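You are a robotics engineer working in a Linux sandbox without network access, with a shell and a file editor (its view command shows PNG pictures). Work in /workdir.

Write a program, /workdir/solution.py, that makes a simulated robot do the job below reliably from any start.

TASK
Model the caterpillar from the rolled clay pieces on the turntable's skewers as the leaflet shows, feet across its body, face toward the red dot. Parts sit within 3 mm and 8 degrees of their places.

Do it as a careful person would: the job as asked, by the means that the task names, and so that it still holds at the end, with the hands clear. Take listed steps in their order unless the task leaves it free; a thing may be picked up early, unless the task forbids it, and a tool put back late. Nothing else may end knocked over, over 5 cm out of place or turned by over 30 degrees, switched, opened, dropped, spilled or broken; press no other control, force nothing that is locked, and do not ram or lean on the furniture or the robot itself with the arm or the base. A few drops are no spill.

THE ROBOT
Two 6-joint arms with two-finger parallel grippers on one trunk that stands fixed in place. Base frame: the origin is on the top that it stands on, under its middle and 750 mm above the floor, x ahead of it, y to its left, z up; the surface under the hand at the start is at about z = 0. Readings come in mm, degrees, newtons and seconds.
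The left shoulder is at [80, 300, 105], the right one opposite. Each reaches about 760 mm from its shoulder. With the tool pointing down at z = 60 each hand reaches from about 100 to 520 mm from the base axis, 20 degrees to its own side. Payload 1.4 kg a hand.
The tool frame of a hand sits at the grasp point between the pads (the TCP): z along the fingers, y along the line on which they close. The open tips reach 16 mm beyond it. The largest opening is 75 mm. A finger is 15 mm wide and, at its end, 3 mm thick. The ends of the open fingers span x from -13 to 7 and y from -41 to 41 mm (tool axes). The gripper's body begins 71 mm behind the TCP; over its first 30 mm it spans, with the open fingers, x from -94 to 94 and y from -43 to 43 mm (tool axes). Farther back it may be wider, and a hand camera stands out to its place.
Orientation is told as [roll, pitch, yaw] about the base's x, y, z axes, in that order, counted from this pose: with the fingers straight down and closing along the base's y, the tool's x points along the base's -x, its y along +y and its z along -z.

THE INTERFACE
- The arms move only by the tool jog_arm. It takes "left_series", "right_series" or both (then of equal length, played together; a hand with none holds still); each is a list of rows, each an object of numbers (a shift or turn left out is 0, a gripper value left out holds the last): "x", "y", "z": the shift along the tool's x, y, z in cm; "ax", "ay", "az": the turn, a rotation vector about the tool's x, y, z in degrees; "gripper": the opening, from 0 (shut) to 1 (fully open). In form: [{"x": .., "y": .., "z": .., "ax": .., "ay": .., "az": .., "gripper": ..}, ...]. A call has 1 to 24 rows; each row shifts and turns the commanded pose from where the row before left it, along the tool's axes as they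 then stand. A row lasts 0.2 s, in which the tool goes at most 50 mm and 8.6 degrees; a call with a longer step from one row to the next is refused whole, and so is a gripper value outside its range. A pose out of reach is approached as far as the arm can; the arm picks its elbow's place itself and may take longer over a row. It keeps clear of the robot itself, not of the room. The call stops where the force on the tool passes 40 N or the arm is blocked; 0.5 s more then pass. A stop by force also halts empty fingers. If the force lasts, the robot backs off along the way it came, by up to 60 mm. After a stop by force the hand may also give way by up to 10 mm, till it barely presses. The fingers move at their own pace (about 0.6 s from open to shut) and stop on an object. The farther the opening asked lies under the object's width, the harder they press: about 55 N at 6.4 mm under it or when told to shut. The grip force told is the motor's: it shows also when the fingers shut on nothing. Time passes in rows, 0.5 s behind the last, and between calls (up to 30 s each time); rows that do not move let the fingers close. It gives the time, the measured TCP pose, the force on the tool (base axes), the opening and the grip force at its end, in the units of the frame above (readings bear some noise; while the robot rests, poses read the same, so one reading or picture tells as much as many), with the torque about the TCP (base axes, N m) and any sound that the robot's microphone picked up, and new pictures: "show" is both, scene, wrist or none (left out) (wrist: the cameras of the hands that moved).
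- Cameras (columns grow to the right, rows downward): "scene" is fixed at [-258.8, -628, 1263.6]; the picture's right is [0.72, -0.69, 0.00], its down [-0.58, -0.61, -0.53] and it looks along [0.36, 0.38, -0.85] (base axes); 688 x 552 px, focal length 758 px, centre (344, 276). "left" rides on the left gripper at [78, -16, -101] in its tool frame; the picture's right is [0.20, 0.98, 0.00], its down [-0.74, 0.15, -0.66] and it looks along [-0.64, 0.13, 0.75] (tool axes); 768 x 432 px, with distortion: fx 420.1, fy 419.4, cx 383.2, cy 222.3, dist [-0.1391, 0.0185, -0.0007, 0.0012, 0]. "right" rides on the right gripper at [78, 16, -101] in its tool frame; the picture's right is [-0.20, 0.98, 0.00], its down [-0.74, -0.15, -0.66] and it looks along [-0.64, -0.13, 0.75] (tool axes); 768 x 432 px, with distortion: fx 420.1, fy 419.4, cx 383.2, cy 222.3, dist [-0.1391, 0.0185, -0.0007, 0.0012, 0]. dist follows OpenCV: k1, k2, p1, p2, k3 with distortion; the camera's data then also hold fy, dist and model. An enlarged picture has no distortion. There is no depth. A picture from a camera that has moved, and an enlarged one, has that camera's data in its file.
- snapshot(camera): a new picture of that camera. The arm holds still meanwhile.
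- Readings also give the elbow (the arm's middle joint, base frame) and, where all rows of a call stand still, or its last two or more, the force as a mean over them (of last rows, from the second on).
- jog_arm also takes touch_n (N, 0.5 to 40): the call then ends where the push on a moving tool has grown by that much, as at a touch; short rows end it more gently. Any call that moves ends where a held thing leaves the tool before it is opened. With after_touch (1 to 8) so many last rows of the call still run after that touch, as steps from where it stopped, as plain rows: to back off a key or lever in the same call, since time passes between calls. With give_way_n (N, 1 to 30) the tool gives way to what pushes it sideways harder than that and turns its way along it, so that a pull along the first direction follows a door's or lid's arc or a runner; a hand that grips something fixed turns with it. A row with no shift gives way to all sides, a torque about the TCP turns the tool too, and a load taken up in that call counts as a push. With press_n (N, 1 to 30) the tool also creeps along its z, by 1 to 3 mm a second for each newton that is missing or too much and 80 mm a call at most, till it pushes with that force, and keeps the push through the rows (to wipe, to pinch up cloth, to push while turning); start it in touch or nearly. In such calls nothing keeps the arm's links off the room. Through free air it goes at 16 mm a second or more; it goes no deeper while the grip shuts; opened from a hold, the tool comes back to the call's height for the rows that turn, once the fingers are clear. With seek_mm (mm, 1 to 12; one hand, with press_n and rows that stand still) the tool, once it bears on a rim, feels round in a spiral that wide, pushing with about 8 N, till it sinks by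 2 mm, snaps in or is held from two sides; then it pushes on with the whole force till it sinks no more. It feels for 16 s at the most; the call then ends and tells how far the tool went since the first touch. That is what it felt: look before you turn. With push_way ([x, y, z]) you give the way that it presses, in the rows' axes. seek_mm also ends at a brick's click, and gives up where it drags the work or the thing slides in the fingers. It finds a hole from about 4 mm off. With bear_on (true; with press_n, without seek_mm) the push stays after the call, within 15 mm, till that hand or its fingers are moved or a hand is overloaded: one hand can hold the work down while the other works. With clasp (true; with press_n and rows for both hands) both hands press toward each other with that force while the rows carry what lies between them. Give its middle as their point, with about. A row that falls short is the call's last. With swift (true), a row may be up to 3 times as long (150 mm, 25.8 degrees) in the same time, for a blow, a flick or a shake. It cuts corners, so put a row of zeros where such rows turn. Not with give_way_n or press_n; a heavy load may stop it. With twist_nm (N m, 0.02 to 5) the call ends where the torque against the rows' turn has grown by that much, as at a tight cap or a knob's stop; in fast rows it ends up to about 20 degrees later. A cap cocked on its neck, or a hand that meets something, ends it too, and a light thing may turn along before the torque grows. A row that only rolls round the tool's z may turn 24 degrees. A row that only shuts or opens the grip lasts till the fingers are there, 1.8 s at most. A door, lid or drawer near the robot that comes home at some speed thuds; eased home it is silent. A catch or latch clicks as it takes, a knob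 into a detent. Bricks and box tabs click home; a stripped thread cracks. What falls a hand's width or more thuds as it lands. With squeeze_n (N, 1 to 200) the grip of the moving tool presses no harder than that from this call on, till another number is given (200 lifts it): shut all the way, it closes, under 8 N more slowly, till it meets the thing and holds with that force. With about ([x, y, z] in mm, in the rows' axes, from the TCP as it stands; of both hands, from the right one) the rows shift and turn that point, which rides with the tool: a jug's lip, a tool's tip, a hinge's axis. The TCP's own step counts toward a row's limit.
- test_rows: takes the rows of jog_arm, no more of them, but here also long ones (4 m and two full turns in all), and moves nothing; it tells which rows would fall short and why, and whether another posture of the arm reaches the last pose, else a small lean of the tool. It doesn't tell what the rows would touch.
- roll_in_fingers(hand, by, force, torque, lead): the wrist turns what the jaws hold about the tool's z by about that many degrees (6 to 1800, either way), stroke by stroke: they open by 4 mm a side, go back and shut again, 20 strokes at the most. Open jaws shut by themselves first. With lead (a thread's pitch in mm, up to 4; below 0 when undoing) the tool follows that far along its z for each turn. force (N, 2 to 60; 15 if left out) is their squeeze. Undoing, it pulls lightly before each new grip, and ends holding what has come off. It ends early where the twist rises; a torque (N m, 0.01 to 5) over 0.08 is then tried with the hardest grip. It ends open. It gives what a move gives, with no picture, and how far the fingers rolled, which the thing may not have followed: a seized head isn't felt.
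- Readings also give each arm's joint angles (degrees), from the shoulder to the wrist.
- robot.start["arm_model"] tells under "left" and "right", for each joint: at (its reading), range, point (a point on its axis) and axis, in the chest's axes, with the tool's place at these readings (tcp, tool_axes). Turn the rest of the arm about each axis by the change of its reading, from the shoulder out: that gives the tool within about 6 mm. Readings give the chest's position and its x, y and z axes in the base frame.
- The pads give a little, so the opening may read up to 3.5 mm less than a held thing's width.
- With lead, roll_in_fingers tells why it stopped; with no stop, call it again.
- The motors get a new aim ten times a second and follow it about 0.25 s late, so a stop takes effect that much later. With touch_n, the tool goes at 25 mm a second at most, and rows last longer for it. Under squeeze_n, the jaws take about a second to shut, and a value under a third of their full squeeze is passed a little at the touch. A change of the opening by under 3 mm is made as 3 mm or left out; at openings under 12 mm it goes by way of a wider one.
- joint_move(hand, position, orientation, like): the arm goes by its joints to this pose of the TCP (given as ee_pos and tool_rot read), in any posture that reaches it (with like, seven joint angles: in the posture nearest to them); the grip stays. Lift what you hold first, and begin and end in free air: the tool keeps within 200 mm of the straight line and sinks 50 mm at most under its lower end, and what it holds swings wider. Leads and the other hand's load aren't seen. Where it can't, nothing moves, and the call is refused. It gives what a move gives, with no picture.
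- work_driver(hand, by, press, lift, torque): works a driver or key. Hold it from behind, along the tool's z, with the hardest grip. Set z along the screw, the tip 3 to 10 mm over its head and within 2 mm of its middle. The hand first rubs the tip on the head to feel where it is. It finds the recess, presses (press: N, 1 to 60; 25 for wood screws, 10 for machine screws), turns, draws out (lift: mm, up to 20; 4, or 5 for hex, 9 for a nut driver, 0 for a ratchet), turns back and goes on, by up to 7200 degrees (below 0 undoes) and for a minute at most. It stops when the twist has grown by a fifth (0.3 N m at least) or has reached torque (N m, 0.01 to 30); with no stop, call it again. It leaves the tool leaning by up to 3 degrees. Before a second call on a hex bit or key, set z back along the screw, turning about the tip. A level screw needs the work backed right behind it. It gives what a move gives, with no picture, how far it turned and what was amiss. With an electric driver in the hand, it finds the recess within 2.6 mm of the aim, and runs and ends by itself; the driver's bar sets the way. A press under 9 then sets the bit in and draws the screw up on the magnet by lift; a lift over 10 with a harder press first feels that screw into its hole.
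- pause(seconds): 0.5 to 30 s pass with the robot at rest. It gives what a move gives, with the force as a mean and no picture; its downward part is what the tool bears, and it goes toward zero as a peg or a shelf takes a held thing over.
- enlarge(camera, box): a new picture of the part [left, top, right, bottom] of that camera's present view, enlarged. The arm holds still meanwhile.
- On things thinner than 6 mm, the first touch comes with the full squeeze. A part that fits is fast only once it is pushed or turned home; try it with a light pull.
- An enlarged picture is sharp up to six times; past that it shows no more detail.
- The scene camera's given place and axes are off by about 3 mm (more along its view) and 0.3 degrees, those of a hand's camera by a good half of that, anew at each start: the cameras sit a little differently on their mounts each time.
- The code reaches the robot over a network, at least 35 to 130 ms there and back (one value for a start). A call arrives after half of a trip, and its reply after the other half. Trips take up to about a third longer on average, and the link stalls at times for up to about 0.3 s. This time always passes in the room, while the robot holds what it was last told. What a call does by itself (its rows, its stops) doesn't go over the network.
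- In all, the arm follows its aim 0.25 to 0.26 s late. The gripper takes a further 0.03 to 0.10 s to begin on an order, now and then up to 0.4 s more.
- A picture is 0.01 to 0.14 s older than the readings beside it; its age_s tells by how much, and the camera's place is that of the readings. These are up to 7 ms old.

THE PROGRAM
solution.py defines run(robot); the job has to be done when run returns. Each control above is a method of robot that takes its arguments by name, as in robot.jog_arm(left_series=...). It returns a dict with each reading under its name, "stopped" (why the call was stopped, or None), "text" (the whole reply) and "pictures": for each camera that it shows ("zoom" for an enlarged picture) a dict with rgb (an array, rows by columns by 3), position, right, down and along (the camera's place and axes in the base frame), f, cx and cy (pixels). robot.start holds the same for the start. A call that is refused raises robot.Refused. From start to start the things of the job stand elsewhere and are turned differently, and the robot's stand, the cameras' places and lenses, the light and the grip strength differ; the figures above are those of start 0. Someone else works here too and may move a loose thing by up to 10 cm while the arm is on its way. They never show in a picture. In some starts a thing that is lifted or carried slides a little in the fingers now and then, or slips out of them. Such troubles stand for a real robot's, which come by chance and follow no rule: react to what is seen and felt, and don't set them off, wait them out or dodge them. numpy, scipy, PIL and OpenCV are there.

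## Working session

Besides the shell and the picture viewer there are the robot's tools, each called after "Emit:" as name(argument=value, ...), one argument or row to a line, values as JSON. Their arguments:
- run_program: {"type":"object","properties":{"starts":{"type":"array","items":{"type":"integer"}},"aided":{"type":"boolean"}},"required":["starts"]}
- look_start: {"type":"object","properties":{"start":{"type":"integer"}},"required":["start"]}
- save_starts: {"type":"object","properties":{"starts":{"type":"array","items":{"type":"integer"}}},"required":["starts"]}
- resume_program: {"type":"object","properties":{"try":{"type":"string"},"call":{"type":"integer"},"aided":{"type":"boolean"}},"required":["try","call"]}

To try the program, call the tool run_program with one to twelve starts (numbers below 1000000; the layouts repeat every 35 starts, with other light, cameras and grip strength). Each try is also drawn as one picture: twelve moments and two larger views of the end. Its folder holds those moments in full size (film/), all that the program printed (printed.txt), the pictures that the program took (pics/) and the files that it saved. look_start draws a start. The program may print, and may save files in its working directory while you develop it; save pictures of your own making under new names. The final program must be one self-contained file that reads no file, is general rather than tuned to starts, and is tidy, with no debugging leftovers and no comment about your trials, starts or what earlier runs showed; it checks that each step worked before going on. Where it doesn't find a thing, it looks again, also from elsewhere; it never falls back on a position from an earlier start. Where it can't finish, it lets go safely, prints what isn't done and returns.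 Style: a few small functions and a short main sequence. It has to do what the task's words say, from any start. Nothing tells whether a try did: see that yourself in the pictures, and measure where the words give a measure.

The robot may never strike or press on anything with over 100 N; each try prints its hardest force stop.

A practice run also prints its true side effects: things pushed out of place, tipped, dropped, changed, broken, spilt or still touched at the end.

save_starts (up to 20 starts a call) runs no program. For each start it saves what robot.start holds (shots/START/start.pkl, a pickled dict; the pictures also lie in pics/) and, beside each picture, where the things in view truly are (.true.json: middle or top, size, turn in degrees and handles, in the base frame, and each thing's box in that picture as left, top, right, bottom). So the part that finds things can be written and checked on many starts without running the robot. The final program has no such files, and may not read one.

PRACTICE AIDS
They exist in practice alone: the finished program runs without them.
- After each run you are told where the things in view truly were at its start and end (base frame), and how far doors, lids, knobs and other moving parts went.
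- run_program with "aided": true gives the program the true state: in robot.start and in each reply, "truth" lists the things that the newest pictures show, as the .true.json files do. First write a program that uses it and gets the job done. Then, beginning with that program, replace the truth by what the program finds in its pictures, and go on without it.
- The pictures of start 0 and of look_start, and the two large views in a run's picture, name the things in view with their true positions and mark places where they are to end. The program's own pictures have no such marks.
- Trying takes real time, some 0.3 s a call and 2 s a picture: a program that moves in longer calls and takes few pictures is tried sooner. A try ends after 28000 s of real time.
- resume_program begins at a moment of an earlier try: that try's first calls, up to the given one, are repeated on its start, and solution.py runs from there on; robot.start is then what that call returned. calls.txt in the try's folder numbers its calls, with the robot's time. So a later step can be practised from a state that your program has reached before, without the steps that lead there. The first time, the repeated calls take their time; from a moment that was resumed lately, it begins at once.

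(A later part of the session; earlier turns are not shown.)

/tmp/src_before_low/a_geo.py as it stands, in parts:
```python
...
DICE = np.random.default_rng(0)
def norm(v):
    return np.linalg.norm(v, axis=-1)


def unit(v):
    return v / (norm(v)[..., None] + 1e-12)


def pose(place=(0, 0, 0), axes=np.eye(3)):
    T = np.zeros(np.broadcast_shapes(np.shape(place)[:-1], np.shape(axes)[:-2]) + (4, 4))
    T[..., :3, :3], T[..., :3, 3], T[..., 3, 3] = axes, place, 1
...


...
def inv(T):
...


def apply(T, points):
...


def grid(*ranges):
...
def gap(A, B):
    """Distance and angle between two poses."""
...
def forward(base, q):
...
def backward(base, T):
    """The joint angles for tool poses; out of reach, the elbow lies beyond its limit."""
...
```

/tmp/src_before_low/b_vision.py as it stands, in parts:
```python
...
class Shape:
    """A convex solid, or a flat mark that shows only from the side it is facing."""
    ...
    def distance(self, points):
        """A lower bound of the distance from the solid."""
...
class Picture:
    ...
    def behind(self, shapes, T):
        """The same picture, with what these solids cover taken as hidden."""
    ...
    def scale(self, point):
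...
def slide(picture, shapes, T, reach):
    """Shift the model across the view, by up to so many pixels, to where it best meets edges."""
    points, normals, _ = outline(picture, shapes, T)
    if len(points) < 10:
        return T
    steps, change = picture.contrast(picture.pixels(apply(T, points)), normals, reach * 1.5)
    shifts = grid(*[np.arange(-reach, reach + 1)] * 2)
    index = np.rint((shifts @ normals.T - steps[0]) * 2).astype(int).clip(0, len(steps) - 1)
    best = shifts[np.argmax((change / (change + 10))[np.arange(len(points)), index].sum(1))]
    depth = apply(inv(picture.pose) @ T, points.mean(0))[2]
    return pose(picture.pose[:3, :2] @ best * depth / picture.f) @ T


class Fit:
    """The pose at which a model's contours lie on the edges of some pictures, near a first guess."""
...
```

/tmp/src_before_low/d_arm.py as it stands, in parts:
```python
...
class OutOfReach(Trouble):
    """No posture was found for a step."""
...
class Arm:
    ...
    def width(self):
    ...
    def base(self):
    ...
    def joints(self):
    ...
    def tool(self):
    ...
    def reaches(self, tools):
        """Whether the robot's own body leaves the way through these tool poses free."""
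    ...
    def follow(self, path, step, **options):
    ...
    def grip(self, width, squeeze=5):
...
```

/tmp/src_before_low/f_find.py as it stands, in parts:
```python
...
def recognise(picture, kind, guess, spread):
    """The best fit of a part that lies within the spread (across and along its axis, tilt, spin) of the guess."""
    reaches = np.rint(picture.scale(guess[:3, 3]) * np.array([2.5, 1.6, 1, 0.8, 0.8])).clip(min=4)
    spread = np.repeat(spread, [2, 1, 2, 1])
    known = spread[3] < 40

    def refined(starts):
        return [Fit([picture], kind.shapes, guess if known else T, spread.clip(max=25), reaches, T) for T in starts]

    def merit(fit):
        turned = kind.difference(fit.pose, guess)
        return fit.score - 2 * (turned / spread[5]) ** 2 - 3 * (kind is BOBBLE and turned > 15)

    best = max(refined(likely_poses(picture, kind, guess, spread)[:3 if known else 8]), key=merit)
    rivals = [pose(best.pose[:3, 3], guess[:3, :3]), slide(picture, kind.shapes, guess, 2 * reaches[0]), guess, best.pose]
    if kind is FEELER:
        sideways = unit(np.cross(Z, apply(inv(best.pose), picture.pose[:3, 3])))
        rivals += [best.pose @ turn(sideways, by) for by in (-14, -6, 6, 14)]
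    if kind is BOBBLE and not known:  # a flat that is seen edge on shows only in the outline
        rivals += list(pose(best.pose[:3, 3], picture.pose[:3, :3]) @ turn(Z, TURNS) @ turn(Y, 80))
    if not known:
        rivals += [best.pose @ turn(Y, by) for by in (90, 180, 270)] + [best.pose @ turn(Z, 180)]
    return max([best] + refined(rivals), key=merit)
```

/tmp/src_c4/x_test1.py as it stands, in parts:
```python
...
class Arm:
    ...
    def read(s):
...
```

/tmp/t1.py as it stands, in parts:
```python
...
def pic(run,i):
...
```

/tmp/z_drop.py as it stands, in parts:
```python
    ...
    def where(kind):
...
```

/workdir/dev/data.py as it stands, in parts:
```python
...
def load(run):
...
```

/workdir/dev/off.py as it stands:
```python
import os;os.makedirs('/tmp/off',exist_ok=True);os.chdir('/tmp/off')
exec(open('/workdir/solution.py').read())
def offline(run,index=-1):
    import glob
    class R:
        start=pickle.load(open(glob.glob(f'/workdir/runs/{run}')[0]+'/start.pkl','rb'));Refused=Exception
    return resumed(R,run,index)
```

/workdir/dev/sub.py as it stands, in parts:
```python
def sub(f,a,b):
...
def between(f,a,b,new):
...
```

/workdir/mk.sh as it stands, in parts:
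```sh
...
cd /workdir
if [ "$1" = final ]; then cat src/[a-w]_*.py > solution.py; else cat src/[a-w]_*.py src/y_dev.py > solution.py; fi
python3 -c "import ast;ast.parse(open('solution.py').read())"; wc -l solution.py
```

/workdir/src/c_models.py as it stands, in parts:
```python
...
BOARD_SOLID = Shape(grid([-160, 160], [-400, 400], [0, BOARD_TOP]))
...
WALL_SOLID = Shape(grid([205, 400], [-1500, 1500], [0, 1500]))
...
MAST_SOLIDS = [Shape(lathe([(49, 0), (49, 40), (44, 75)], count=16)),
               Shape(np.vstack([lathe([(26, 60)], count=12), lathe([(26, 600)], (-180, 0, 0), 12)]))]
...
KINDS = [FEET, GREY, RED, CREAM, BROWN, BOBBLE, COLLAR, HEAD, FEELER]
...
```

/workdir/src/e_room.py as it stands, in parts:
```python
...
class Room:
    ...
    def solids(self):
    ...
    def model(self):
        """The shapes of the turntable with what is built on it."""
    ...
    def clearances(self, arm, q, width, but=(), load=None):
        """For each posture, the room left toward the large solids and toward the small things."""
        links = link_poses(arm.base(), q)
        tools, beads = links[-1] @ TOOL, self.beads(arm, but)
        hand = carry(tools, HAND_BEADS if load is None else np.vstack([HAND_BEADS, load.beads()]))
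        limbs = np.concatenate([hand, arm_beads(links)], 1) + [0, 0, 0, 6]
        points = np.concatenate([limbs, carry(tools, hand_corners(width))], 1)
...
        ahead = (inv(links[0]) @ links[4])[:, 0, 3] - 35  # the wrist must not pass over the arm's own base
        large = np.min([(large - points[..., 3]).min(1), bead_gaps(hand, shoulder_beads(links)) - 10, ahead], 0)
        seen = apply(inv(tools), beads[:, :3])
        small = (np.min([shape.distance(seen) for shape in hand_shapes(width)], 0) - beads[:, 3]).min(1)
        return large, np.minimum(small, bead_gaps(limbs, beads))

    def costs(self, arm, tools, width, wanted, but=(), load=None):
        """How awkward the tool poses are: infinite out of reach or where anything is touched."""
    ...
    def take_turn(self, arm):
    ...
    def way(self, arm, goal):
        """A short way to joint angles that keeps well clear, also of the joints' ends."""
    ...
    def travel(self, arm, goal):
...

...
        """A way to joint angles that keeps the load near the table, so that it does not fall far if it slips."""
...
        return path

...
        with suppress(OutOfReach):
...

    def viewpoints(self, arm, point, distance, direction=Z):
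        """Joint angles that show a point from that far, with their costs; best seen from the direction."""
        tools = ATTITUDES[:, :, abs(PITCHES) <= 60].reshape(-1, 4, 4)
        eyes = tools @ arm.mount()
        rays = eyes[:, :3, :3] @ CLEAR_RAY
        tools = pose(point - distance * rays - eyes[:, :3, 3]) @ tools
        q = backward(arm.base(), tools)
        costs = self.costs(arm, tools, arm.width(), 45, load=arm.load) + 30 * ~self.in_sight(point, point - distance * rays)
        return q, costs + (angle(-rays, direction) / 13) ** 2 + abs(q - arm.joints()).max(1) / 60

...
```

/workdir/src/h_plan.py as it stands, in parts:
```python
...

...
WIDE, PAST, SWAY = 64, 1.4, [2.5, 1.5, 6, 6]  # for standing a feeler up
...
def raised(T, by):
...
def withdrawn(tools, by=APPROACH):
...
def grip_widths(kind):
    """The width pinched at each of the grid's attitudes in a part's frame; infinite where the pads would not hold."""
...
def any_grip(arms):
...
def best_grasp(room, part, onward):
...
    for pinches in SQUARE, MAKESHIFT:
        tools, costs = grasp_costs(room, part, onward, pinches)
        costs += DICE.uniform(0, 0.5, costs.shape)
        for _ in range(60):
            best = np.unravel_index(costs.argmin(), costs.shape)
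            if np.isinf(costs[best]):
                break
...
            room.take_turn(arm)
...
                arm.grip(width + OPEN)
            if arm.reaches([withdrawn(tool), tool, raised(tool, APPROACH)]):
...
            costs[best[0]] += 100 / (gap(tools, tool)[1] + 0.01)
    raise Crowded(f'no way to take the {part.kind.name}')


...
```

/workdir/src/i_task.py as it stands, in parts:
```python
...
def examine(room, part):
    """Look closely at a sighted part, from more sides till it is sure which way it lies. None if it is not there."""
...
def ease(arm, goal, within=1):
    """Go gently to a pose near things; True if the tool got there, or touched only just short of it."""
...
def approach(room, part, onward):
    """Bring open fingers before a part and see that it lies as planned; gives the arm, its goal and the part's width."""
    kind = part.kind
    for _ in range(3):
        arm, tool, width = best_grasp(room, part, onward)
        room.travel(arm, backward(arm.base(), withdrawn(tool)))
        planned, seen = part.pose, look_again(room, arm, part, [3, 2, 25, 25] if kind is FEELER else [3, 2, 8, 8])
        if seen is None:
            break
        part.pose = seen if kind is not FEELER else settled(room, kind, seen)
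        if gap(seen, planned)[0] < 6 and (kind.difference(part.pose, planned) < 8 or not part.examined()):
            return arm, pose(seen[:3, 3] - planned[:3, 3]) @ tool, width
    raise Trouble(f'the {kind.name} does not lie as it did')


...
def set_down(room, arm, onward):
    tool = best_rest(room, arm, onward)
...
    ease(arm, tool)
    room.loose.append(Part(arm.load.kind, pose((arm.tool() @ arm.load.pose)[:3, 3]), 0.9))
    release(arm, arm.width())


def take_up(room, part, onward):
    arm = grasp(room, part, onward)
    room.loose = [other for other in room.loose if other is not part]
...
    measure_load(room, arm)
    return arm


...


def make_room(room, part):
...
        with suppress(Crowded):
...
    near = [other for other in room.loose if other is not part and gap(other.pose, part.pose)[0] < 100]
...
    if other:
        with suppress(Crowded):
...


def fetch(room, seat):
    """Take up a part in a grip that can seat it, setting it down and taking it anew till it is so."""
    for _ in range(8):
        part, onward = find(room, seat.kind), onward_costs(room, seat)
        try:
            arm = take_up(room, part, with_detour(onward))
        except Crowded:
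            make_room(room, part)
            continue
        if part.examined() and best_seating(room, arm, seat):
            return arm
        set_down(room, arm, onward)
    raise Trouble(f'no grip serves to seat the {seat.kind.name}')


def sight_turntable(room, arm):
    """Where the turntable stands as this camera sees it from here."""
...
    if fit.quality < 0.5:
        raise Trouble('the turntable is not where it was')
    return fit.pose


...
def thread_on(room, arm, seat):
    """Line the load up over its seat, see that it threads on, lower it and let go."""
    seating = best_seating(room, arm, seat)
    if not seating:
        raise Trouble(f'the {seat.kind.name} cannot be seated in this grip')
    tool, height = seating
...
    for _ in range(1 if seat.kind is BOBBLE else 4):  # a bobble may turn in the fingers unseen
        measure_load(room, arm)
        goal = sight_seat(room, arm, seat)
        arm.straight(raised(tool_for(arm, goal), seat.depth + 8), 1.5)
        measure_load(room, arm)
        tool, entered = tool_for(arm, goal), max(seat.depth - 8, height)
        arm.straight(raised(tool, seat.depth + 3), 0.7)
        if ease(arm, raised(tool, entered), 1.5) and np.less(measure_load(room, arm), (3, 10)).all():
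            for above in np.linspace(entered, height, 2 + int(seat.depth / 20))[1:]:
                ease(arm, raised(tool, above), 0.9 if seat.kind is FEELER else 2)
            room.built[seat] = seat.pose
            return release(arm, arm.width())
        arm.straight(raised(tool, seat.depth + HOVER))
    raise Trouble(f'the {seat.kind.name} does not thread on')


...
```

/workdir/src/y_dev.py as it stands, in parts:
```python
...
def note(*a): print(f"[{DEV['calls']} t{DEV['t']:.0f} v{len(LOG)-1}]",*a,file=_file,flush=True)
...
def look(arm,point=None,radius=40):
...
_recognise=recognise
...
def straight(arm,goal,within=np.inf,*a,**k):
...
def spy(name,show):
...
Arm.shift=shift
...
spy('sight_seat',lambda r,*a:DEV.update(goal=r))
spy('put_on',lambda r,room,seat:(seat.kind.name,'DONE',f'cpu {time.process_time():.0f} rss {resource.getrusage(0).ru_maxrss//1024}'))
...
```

```bash
cd /workdir && cp -r src /tmp/src_before_low && cat > /tmp/e1.py <<'E'
exec(open('/workdir/dev/sub.py').read())
sub('i_task.py',"""    fit = Fit([arm.look()], room.model(), room.turntable, [2.5, 0.6], (10, 6, 4, 3))
    if fit.quality < 0.55:""","""    picture, model = arm.look(), room.model()
    fit = max((Fit([picture], model, room.turntable, [2.5, 0.6], (10, 6, 4, 3), start)
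               for start in (room.turntable, slide(picture, model, room.turntable, 16))), key=lambda fit: fit.score)
    if fit.quality < 0.5:""")
sub('c_models.py',"""MAST_SOLIDS =""","""PLATE_GUARD = Shape(grid([-38, 38], [-105, 105], [-105, -60]))  # the robot keeps its hands out of this, under each arm
MAST_SOLIDS =""")
sub('e_room.py',"""        large = np.min([points[..., 2]] + [solid.distance(apply(inv(T), points[..., :3])) for solid, T in self.solids()], 0)
""","""        solids = self.solids() + [(PLATE_GUARD, other.base()) for other in self.arms]
        large = np.min([points[..., 2]] + [solid.distance(apply(inv(T), points[..., :3])) for solid, T in solids], 0)
""")
sub('e_room.py',"""    def viewpoints(self""","""    def low_way(self, arm, goal):
        \"\"\"A way to joint angles that keeps the load near the table, so that it does not fall far if it slips.\"\"\"
        chord = (forward(arm.base(), goal) - arm.tool())[:3, 3]
        direct = forward(arm.base(), np.linspace(arm.joints(), goal, 12 + int(norm(chord) / 25)))
        asides, heights = grid(np.arange(-100, 101, 25), np.arange(30, 260, 12)).T
        offsets = np.outer(asides, unit(np.cross(Z, chord))) + np.outer(heights, Z)
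        tools = pose(direct[1:-1, None, :3, 3] * [1, 1, 0] + offsets, direct[1:-1, None, :3, :3])
        rates = heights / 25 + 4 * self.costs(arm, tools, arm.width(), 30, load=arm.load)
        ways, totals = direct[None, :1], np.zeros(1)
        for stations, rate in zip([*tools, direct[-1:]], [*rates, [1]]):
            steps = norm(stations[:, None, :3, 3] - ways[:, -1, :3, 3]) + 2
            totals = totals + np.where(steps < 45, steps * np.c_[rate], np.inf)
            ways, totals = np.concatenate([ways[totals.argmin(1)], stations[:, None]], 1), totals.min(1)
        if np.isinf(totals[0]):
            raise OutOfReach(f'no low way for the {arm.side} arm')
        path = backward(arm.base(), ways[0])
        path[1:-1] = (path[:-2] + path[1:-1] + path[2:]) / 3
        return path

    def bring(self, arm, tool):
        goal = backward(arm.base(), tool)
        with suppress(OutOfReach):
            return arm.follow(self.low_way(arm, goal), 25)
        self.travel(arm, goal)

    def viewpoints(self""")
sub('h_plan.py',"OPEN, APPROACH, HOVER, DETOUR = 10, 45, 35, 25","OPEN, APPROACH, LIFT, HOVER, DETOUR = 10, 45, 28, 35, 25")
sub('h_plan.py',"""            arm, tool = list(onward)[best[0]], tools[best[1:]]
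            room.take_turn(arm)
            if arm.reaches([withdrawn(tool), tool, raised(tool, APPROACH)]):
                return arm, tool, grip_widths(part.kind)[best[2:]]
""","""            arm, tool, width = list(onward)[best[0]], tools[best[1:]], grip_widths(part.kind)[best[2:]]
            room.take_turn(arm)
            if abs(arm.width() - width - OPEN) > 2:
                arm.grip(width + OPEN)
            if arm.reaches([withdrawn(tool), tool, raised(tool, APPROACH)]):
                return arm, tool, width
""")
sub('h_plan.py','''"""The arm, tool pose and pinched width of the best way to take a part that the robot finds in reach."""''',
 '''"""The arm, tool pose and pinched width of the best way to take a part; the fingers are opened for it."""''')
sub('i_task.py',"""        arm.grip(width + OPEN)
        room.travel(arm, backward(arm.base(), withdrawn(tool)))
        planned""","""        room.travel(arm, backward(arm.base(), withdrawn(tool)))
        planned""")
sub('i_task.py',"    room.travel(arm, backward(arm.base(), raised(tool, APPROACH)))\n    ease(arm, tool)","    room.bring(arm, raised(tool, LIFT))\n    ease(arm, tool)")
sub('i_task.py',"    arm.straight(raised(arm.tool(), APPROACH))\n    measure_load","    arm.straight(raised(arm.tool(), LIFT))\n    measure_load")
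sub('i_task.py',"    room.travel(arm, backward(arm.base(), raised(tool, seat.depth + HOVER)))","    room.bring(arm, raised(tool, seat.depth + HOVER))")
between('i_task.py','def make_room','def fetch','''def move_aside(room, part):
    set_down(room, take_up(room, part, any_grip(room.arms)), any_grip(room.arms))


def make_room(room, part):
    """For a part that cannot be taken as it lies: move it in any grip if it is round, or else a close neighbour."""
    if len(part.kind.beads) == 1:
        part.pose, part.score = pose(part.pose[:3, 3]), 0.9
        with suppress(Crowded):
            return move_aside(room, part)
    near = [other for other in room.loose if other is not part and gap(other.pose, part.pose)[0] < 100]
    other = near and examine(room, min(near, key=lambda other: gap(other.pose, part.pose)[0] + DICE.uniform(0, 30)))
    if other:
        with suppress(Crowded):
            move_aside(room, other)


''')
sub('y_dev.py',"spy('sight_seat'","""_low=Room.low_way
def low_way(room,arm,goal):
    t=time.process_time()
    try: p=_low(room,arm,goal)
    except Trouble as e: note('low_way NONE');raise
    T=forward(arm.base(),p);note('low_way',f'{time.process_time()-t:.1f}s clear {np.min(room.clearances(arm,p,arm.width(),load=arm.load),0)[1:-1].min():.0f} z',T[::3,2,3].astype(int));return p
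Room.low_way=low_way
spy('sight_seat'""")
E
python3 /tmp/e1.py && ./mk.sh && cat > /tmp/t3.py <<'E'
exec(open('/workdir/dev/off.py').read())
import glob
for run in ('038_start46','038_start51','037_start94','038_start48'):
    L=pickle.load(open(glob.glob(f'/workdir/runs/{run}')[0]+'/log.pkl','rb'))
    for i,e in enumerate(L[:-1]):
        n=L[i+1]
        if e['tag']=='measure_load' and n['tag']=='measure_load' and L[i-1]['tag']=='approach':
            room=offline(run,i);arm=room.busy;T=raised(e['tool'],-17);arm.joints=lambda:backward(arm.base(),T)
            room.loose=[p for p in room.loose if gap(p.pose,T)[0]>40]
            t=time.process_time();goal=backward(arm.base(),n['tool'])
            try: p=_low(room,arm,goal)
            except Trouble: print(run,i,'NONE');continue
            dt=time.process_time()-t;P=forward(arm.base(),p);W=forward(arm.base(),room.way(arm,goal))
            def mh(P): d=norm(np.diff(P[:,:3,3],axis=0));return f'{(d*P[1:,2,3]).sum()/d.sum():.0f}/{d.sum():.0f}'
            print(run[4:],i,e['load'][0][:5],f'{dt:.1f}s clear {np.min(room.clearances(arm,p,arm.width(),load=arm.load),0)[1:-1].min():.0f} room {arm.room(p).min():.0f} dq {abs(np.diff(p,axis=0)).max():.0f}',mh(P),'old',mh(W),P[::3,2,3].astype(int))
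E
timeout 500 python3 /tmp/t3.py
```

```text
1747 solution.py
start46 33 feet 0.8s clear 23 room 15 dq 6 110/317 old 146/292 [ 52  66  66  66  78 114 158 194]
start46 43 feet 0.8s clear 23 room 20 dq 12 109/431 old 181/455 [ 66  78  78  78 102 114 118 150 168]
start46 55 feet 0.8s clear 26 room 12 dq 8 105/384 old 162/424 [ 39  66  66  90 102 114 126 149 165]
start46 67 feet 1.0s clear 23 room 2 dq 8 119/603 old 204/708 [ 50  78  78  78  78  89 137 178 162 149 153]
start51 50 feet 0.8s clear 17 room 15 dq 6 143/194 old 159/269 [ 52 102 118 150 182 198 199]
start51 72 feet 1.1s clear 26 room 15 dq 6 134/345 old 181/386 [ 55  89 110 114 114 138 174 197]
start51 82 feet 1.0s clear 22 room 16 dq 11 108/486 old 180/485 [ 52  77  82 102  90  94 102 118 154]
start51 94 feet 1.0s clear 25 room 20 dq 6 106/340 old 163/375 [ 52  66  89 102 102 102 126 158]
start51 106 feet 0.8s clear 26 room 12 dq 7 106/523 old 190/559 [ 58  78  78  78 102 114 114 114 138 161]
start51 118 grey  0.5s clear 23 room 10 dq 4 137/266 old 170/282 [ 71  90  90 102 138 174 198]
start51 130 red b 0.8s clear 24 room 20 dq 15 117/474 old 181/476 [ 58  78  78  78  78  90 130 170 174]
start51 142 cream 0.6s clear 17 room 5 dq 11 109/543 old 220/664 [ 60  74  78  78  78  78  77 101 154 149]
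start51 208 brown 0.7s clear 25 room 8 dq 11 117/289 old 147/401 [ 57  98 105 113 113 113 138 161]
start51 224 bobbl 0.8s clear 21 room 17 dq 6 100/513 old 185/564 [ 44  74  78  78  78  78  98 106 138 158]
start51 240 bobbl 0.7s clear 26 room 19 dq 6 116/368 old 152/353 [ 55  90 102 102 102 114 146 153]
start51 256 bobbl 0.6s clear 23 room 10 dq 5 98/367 old 160/397 [ 55  66  66  74  78  82 114 146]
start51 266 colla 1.1s clear 24 room 23 dq 6 110/546 old 160/471 [ 53  66  78  77  69  70  97 113 150 184]
start51 276 head 1.1s clear 23 room 12 dq 6 133/369 old 183/369 [ 66  86 110 114 114 130 154 186]
start51 290 feele 1.0s clear 24 room 11 dq 8 165/269 old 173/292 [ 53 105 161 193 213 222 222]
start51 330 feele 1.3s clear 15 room 5 dq 9 152/346 old 204/384 [ 57  97 101 113 137 173 210 234]
start51 387 feele 1.4s clear 20 room 7 dq 7 155/369 old 228/453 [ 53  82 113 145 149 173 214 245]
start94 34 feet 0.9s clear 24 room 27 dq 3 131/230 old 174/307 [ 53  65  89 113 149 181 187]
start94 48 feet 1.1s clear 21 room 32 dq 9 107/472 old 254/676 [ 52  74  70  98 102 102 114 130 158]
start94 60 feet 1.2s clear 25 room 20 dq 8 105/543 old 195/555 [ 61  86  78  78  78  89 110 114 138 162]
start94 97 feet 0.7s clear 23 room 17 dq 6 92/372 old 140/374 [ 49  66  66  78  78  82 102 138]
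start94 109 grey  0.7s clear 23 room 7 dq 4 118/373 old 183/364 [ 64  78  78  78  78 102 138 186]
start94 121 red b 1.1s clear 23 room 21 dq 7 107/421 old 220/577 [ 50  66  73  78 101 114 114 142 179]
start94 133 cream 0.9s clear 27 room 12 dq 5 129/325 old 183/456 [ 58  82 110 118 142 158 162 165]
start94 145 brown 0.8s clear 22 room 8 dq 8 96/573 old 169/605 [ 58  66  65  77 101 101 101 102 114 134 154]
start94 161 bobbl 0.8s clear 24 room 12 dq 8 106/527 old 185/545 [ 54 102 102  82  78  86  98 114 126 158]
start94 195 bobbl 0.5s clear 23 room 6 dq 4 120/227 old 148/252 [ 49  94 102 114 142 150 166]
start94 211 bobbl 0.6s clear 24 room 10 dq 8 105/235 old 145/285 [ 53  66  66  85 101 113 149]
start94 242 colla 0.9s clear 20 room 8 dq 12 115/390 old 172/395 [ 49  74  78  78  89 102 106 153]
start94 252 head 0.9s clear 24 room 5 dq 8 118/486 old 199/508 [ 65  78  78  78 102 114 126 142 174 203]
start94 262 feele 1.4s clear 26 room 3 dq 10 135/538 old 205/545 [ 53  70  81  89  93 121 133 149 185 222]
start94 280 feele 1.2s clear 20 room 8 dq 7 142/362 old 237/471 [ 56  77  86 101 105 137 185 243]
start48 33 feet 1.0s clear 25 room 10 dq 6 133/248 old 156/251 [ 54  78  98 126 162 186 190]
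start48 43 feet 0.9s clear 27 room 27 dq 7 109/426 old 174/436 [ 55  78  78  78 102 114 118 150 170]
start48 80 feet 0.8s clear 21 room 12 dq 6 122/271 old 174/386 [ 52 101 102 102 126 158 161]
start48 92 feet 0.6s clear 28 room 5 dq 8 110/391 old 175/420 [ 55  78  78 102 114 114 118 142 160]
start48 104 grey  0.8s clear 26 room 12 dq 9 116/376 old 211/436 [ 57  78  78  78  78 101 141 197]
start48 116 red b 0.8s clear 26 room 20 dq 11 109/482 old 213/569 [ 66  78  78  78  82 110 118 138 162 171]
start48 128 cream 1.0s clear 23 room 16 dq 6 111/564 old 189/624 [ 47  78  78  78  78  98 102 114 146 170]
start48 140 brown 0.6s clear 12 room 3 dq 12 131/395 old 200/505 [ 60 106 149 150 137 137 138 150]
start48 156 bobbl 0.7s clear 23 room 8 dq 6 125/238 old 147/269 [ 57  90 102 118 142 154 161]
start48 186 bobbl 0.8s clear 24 room 10 dq 5 118/252 old 136/266 [ 56  78  90 106 134 146 162]
start48 202 bobbl 0.6s clear 26 room 14 dq 5 94/360 old 146/381 [ 53  78  78  78  78  78 102 138 154]
start48 212 colla 1.0s clear 23 room 19 dq 11 122/337 old 185/400 [ 52  81 102 102 102 114 154 196]
```

```bash
cd /workdir && python3 - <<'E'
exec(open('/workdir/dev/sub.py').read())
sub('e_room.py',"heights / 25 + 4 * self.costs(arm, tools, arm.width(), 30, load=arm.load)","heights / 25 + 2 * self.costs(arm, tools, arm.width(), 28, load=arm.load)")
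E
./mk.sh; sed -n 364,420p runs/038_start55/dev.txt | grep -v "survey\|sight_\|inspect" | sed 's/  */ /g' | cut -c1-170; echo; sed -n '26,32p;62,69p;78,92p' runs/038_start50/dev.txt | grep -v "survey\|sight_\|inspect" | sed 's/  */ /g' | cut -c1-170; python3 dev/s.py 038_start50 43 44 76 77 97 98; cp viz/m.png viz/m1.png;  python3 dev/s.py 038_start55 244 245 266 267 288 289
```

```text
1747 solution.py
[800 t1141 v240] straight 2 1 err [ 1.3 -0.3 0.7] 0.3deg F [ 0.1 -0.2 -0.7] 49.0
[802 t1144 v240] put_on head DONE cpu 231 rss 321
[808 t1154 v244] examine feeler q1.00 m0 at [ 165.4 -439.2 8.5] tilt 79 moved [-0.6 0.8 0.1] 79.4 true [183.0, -411.0, 6.0] 81 -163.0
[808 t1154 v244] grasp_costs MAKESHIFT 37.63329166352159
[808 t1154 v244] best_grasp feeler 37.6 right pitch 30 slant 15 17.0
[811 t1168 v245] approach feeler q1.00 m0 at [ 166.8 -438.6 11.4] tilt 79 moved [1.4 0.6 3. ] 4.8 true [183.0, -411.0, 6.0] 81 -163.0
[813 t1170 v245] straight 2 2 err [-0.5 1.7 -0.2] 0.8deg F [ 0.1 -0.6 0. ] 28.0
[816 t1173 v245] straight 1 3 err [ 0.5 -0.2 -0.6] 0.4deg F [ 0.8 -0.6 0.1] 28.0
[819 t1177 v245] put_on TROUBLE Trouble the fingers missed the feeler ['put_on', 'fetch', 'take_up', 'grasp']
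[861 t1250 v266] examine feeler q1.00 m0 at [ 168. -432.3 10.7] tilt 78 moved [-0. -0.3 2.3] 78.4 true [184.0, -404.0, 6.0] 81 -164.0
[861 t1250 v266] grasp_costs MAKESHIFT 37.54115924245357
[861 t1250 v266] best_grasp feeler 37.5 right pitch 31 slant 16 17.0
[864 t1259 v267] approach feeler q1.00 m0 at [ 168.9 -431.9 10.9] tilt 79 moved [1. 0.4 2.5] 1.9 true [184.0, -404.0, 6.0] 81 -164.0
[865 t1260 v267] straight 2 1 err [ 0.5 -0.4 1.4] 0.7deg F [ 0.1 -1.5 0.3] 26.9
[866 t1262 v267] straight 1 1 err [-0.7 0.2 -0.3] 0.2deg F [ 0.3 -0.9 0.7] 26.9
[869 t1266 v267] put_on TROUBLE Trouble the fingers missed the feeler ['put_on', 'fetch', 'take_up', 'grasp']
[911 t1340 v288] examine feeler q1.00 m0 at [ 169.4 -423.4 10.4] tilt 79 moved [-0.6 -1.4 2. ] 78.6 true [190.0, -394.0, 6.0] 81 176.0
[911 t1340 v288] grasp_costs MAKESHIFT 36.571080493151754
[911 t1340 v288] best_grasp feeler 36.6 right pitch 24 slant 20 17.0
[914 t1350 v289] approach feeler q1.00 m0 at [ 170.1 -421.9 10.4] tilt 79 moved [0.7 1.5 2. ] 5.5 true [190.0, -394.0, 6.0] 81 176.0
[916 t1353 v289] straight 2 2 err [-0.5 0.6 -0.5] 1.0deg F [ 1.1 -0.8 0.3] 26.9
[918 t1355 v289] straight 1 2 err [ 0.3 -0. -0.6] 0.2deg F [-1. 0.1 -0.2] 26.9
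[921 t1359 v289] put_on TROUBLE Trouble the fingers missed the feeler ['put_on', 'fetch', 'take_up', 'grasp']
[963 t1433 v310] examine feeler q1.00 m0 at [ 404.1 -431.8 19.5] tilt 78 moved [ 0.1 -1.8 1.1] 78.2 true [433.0, -386.0, 16.0] 81 -58.0
[963 t1433 v310] best_grasp feeler 4.3 right pitch -21 slant 1 17.0
[967 t1443 v311] approach feeler q1.00 m0 at [ 405. -430.1 20.7] tilt 80 moved [0.9 1.7 2.4] 4.2 true [433.0, -386.0, 16.0] 81 -58.0
[968 t1444 v311] straight 2 1 err [-1.2 -0.3 0.2] 0.5deg F [ 0.9 -0.3 0. ] 26.9
[972 t1448 v311] straight 1 4 err [0. 0.7 0.2] 0.5deg F [ 0.7 -0.5 1. ] 26.9
[975 t1451 v312] measure_load feeler q1.00 m0 at [ 406.3 -429.5 58. ] tilt 81 moved [ 1.1 0.7 -0.2] 2.1 true [434.0, -386.0, 55.0] 80 -60.0
[975 t1451 v312] best_seating pitch 59 slant 10 2.0

[124 t227 v43] examine feet q0.78 m1 at [290.5 263.8 7.5] tilt 1 moved [-1.5 -2.2 1. ] 44.3 true [272.0, 270.0, 7.0] 0 -43.0
[125 t233 v43] best_grasp feet 17.8 right pitch -40 slant -0 20.0
[129 t246 v44] approach feet q0.26 m0 at [294.3 263.1 8. ] tilt 1 moved [ 3.8 -0.7 1.5] 0.7 true [272.0, 270.0, 7.0] 0 -43.0
[129 t246 v44] put_on TROUBLE Trouble the feet does not lie as it did ['put_on', 'fetch', 'take_up', 'grasp', 'approach']
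[207 t382 v76] examine feet q0.83 m2 at [290.7 262.1 7.7] tilt 1 moved [-1.3 0.1 1.2] 44.5 true [272.0, 270.0, 7.0] 0 -43.0
[208 t387 v76] best_grasp feet 13.7 right pitch -40 slant -0 20.0
[212 t399 v77] approach feet q0.27 m0 at [295. 262.3 8.1] tilt 1 moved [4.2 0.2 1.6] 0.6 true [272.0, 270.0, 7.0] 0 -43.0
[212 t399 v77] put_on TROUBLE Trouble the feet does not lie as it did ['put_on', 'fetch', 'take_up', 'grasp', 'approach']
[252 t464 v97] examine feet q0.85 m1 at [290.9 263. 7. ] tilt 1 moved [-1.1 -1. 0.5] 44.6 true [272.0, 270.0, 7.0] 0 -43.0
[253 t470 v97] best_grasp feet 14.2 right pitch -40 slant -0 20.0
[257 t480 v98] approach feet q0.33 m0 at [294. 262.4 8.4] tilt 1 moved [ 3.2 -0.6 1.9] 1.2 true [272.0, 270.0, 7.0] 0 -43.0
[257 t480 v98] put_on TROUBLE Trouble the feet does not lie as it did ['put_on', 'fetch', 'take_up', 'grasp', 'approach']
```

View /workdir/viz/m1.png

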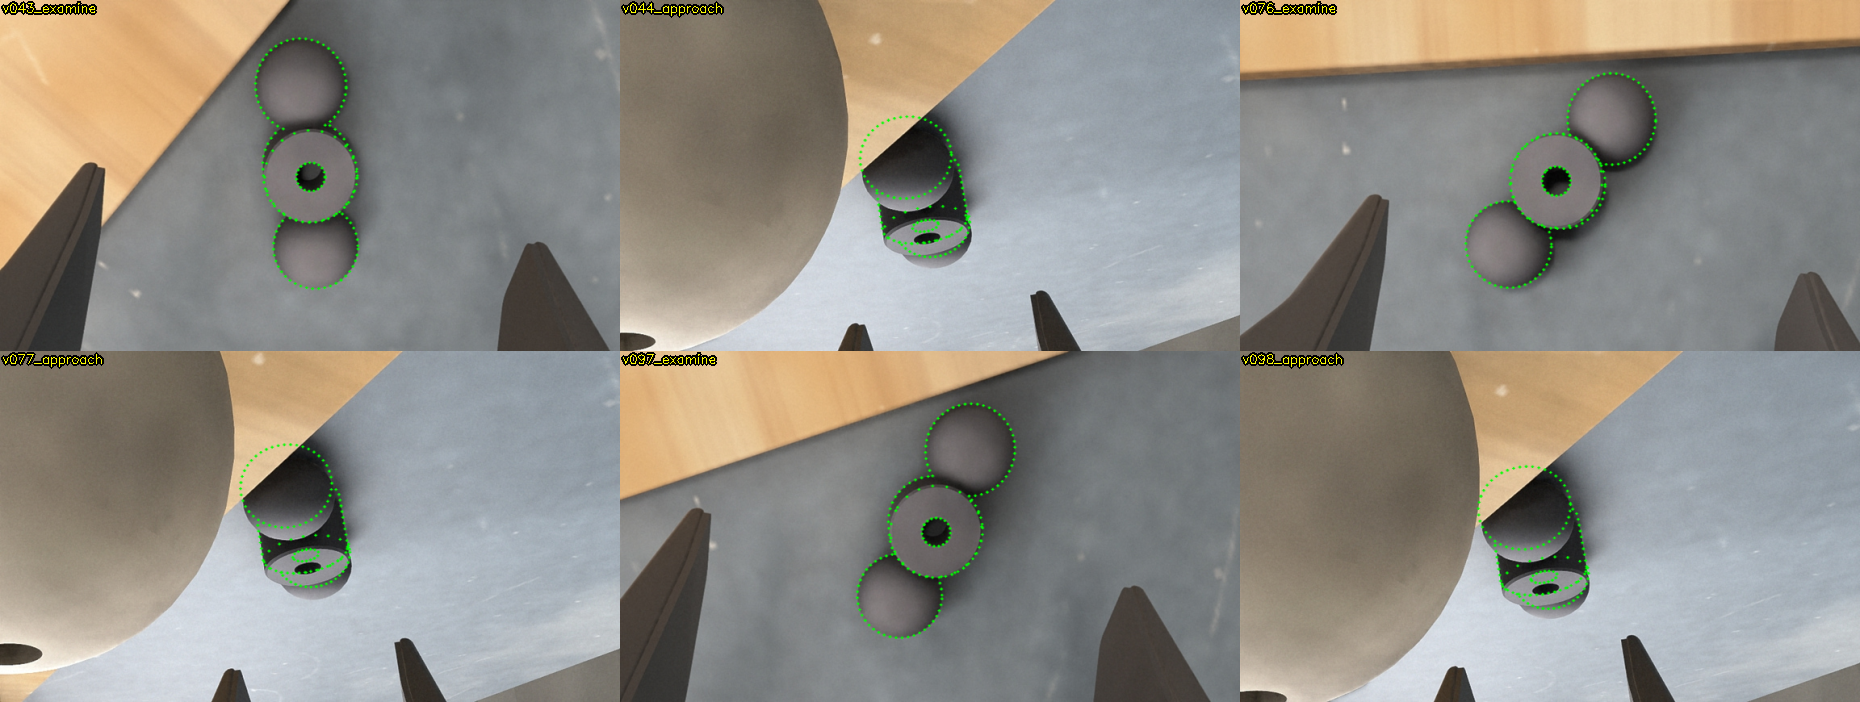

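View /workdir/viz/m.png

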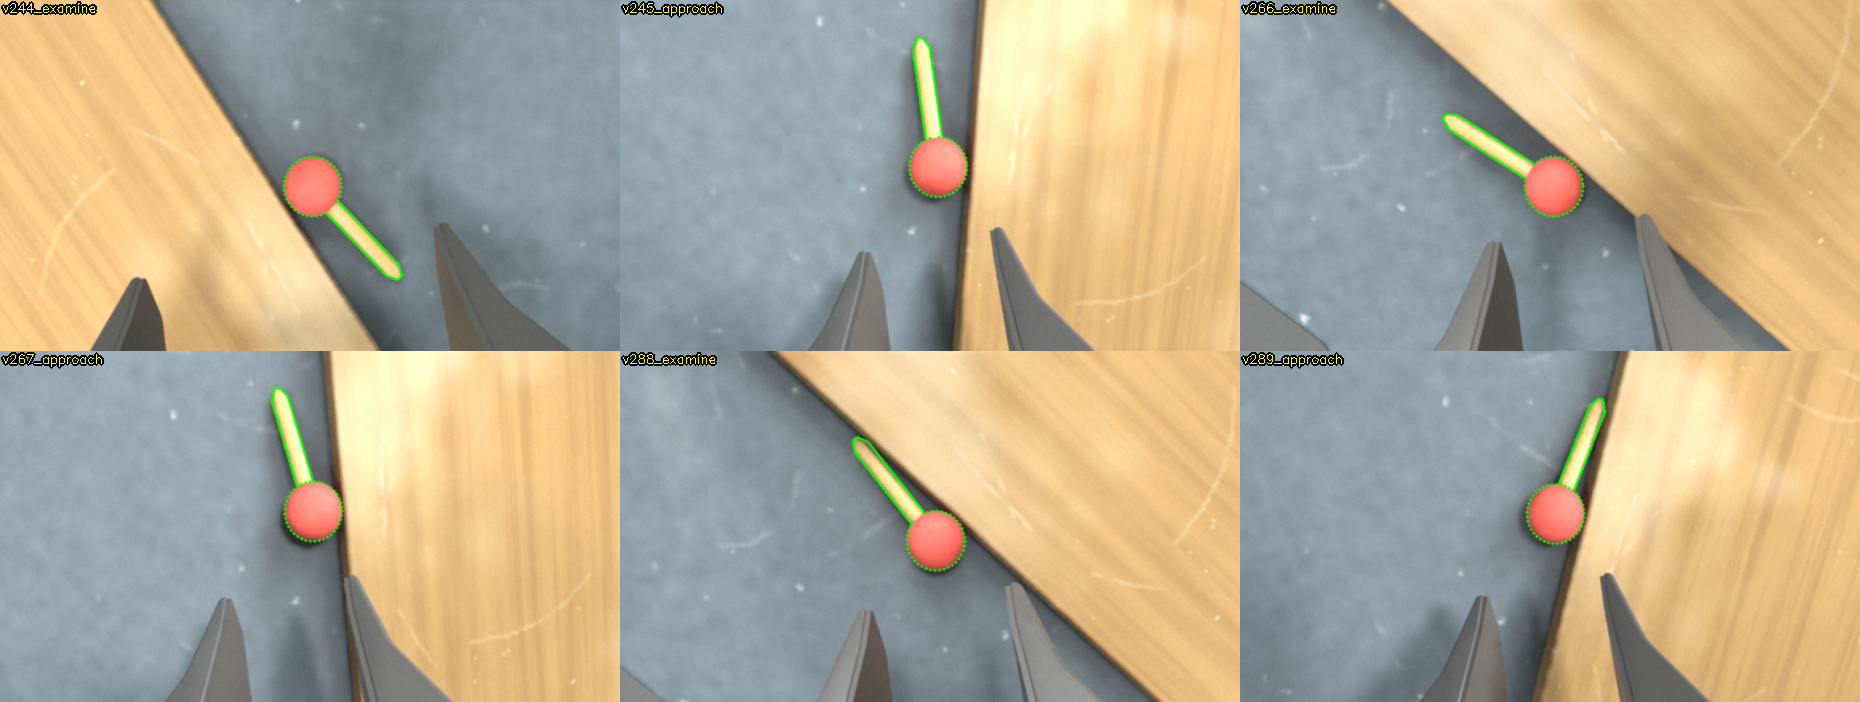

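```bash
cd /workdir && cat > /tmp/t4.py <<'E'
__name__='x'
exec(open('/tmp/t1.py').read())
K={k.name:k for k in KINDS}
for i in (44,77,98):
    p,e=pic('038_start50',i);name,guess,spread,T,q,m=e['fits'][0];kind=K[name]
    for label,pp in (('plain',p),('board',p.behind([BOARD_SOLID],raised(e['board'],-2)))):
        for sp in ([3,2,8,8],[4,4,8,8]):
            f=_recognise(pp,kind,guess,sp);print(i,label,sp,f'{f.quality:.2f}',(f.pose-guess)[:3,3],end=' | ')
        s=slide(pp,kind.shapes,guess,int(8*pp.scale(guess[:3,3])));f=Fit([pp],kind.shapes,guess,[3,3,2,8,8,8],(8,5,4,4),s);print(f'slide {f.quality:.2f}',(s-guess)[:3,3],(f.pose-guess)[:3,3])
E
python3 /tmp/t4.py; grep -h " approach " runs/03[78]*/dev.txt | sed 's/.*approach //; s/ m[0-9] at.*moved//; s/true.*//' | awk '{for(i=1;i<=NF;i++) if($i ~ /^q/) q=substr($i,2); if (q<0.75) print}' | sed 's/  */ /g' | head -40
```

```text
44 plain [3, 2, 8, 8] 0.84 [ 4.1 -0.3  4.4] | 44 plain [4, 4, 8, 8] 0.84 [ 3.9 -0.5  4.5] | slide 0.84 [ 2.4 -1.8  4.8] [ 4.1 -0.3  4.4]
44 board [3, 2, 8, 8] 0.25 [ 3.2 -1.3 -0.4] | 44 board [4, 4, 8, 8] 0.91 [ 4.  -0.5  4.5] | slide 0.91 [ 2.4 -1.8  4.9] [ 4.1 -0.4  4.4]
77 plain [3, 2, 8, 8] 0.28 [4.2 0.2 1.6] | 77 plain [4, 4, 8, 8] 0.31 [4.2 0.1 1.7] | slide 0.84 [ 2.2 -1.6  5.2] [4.6 0.5 4.5]
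77 board [3, 2, 8, 8] 0.30 [4.2 0.2 1.6] | 77 board [4, 4, 8, 8] 0.90 [4.5 0.4 4.6] | slide 0.90 [ 2.3 -1.6  5.2] [4.6 0.5 4.5]
98 plain [3, 2, 8, 8] 0.31 [ 3.4 -0.4  1.7] | 98 plain [4, 4, 8, 8] 0.32 [ 2.5 -1.2  2.3] | slide 0.85 [ 2.2 -1.4  5.5] [3.8 0.  4.4]
98 board [3, 2, 8, 8] 0.31 [ 1.5 -2.4 -0.3] | 98 board [4, 4, 8, 8] 0.93 [ 3.7 -0.1  4.5] | slide 0.92 [ 2.2 -1.5  4.9] [3.8 0.1 4.4]
feet q0.71 [-1. 1. 0.3] 0.4 
feet q0.57 [ 0.3 0.9 -0.3] 0.7 
feet q0.06 [2.7 0.6 1.6] 1.2 
feet q0.56 [-0.5 -3.4 0.7] 4.0 
feet q0.74 [-2.2 1. -0.6] 1.3 
feet q0.26 [ 3.8 -0.7 1.5] 0.7 
feet q0.27 [4.2 0.2 1.6] 0.6 
feet q0.33 [ 3.2 -0.6 1.9] 1.2 
feet q0.04 [2.7 1.8 2.1] 2.2 
feeler q0.59 [ 1.5 -1.6 3.6] 26.8 
feeler q0.58 [-1. 0.8 -0.6] 9.5 
feeler q0.73 [ 0.7 -0.9 -1. ] 3.6 
feet q0.51 [3.5 1.2 1. ] 0.9 
feet q0.48 [ 2.4 -1.6 1.5] 0.8 
```

```bash
cd /workdir && python3 - <<'E'
exec(open('/workdir/dev/sub.py').read())
sub('f_find.py',"""    rivals = [pose(best.pose[:3, 3], guess[:3, :3]), slide(picture, kind.shapes, guess, 2 * reaches[0]), guess, best.pose]
""","""    rivals = [pose(best.pose[:3, 3], guess[:3, :3]), guess, best.pose]
    rivals += [slide(picture, kind.shapes, guess, times * reaches[0]) for times in ((2, 3.6) if known else (2,))]
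""")
sub('b_vision.py',"    shifts = grid(*[np.arange(-reach, reach + 1)] * 2)","    shifts = grid(*[np.arange(-reach, reach + 1, max(1, reach / 45))] * 2)")
E
./mk.sh; python3 /tmp/t4.py | grep plain | cut -c1-120
```

```text
1748 solution.py
44 plain [3, 2, 8, 8] 0.84 [ 4.1 -0.3  4.4] | 44 plain [4, 4, 8, 8] 0.84 [ 3.9 -0.5  4.5] | slide 0.84 [ 2.4 -1.8  4.8] 
77 plain [3, 2, 8, 8] 0.84 [4.6 0.5 4.5] | 77 plain [4, 4, 8, 8] 0.84 [4.5 0.4 4.6] | slide 0.84 [ 2.2 -1.6  5.2] [4.6 0
98 plain [3, 2, 8, 8] 0.85 [3.8 0.1 4.4] | 98 plain [4, 4, 8, 8] 0.86 [ 3.6 -0.1  4.5] | slide 0.85 [ 2.2 -1.4  5.5] [3.
```

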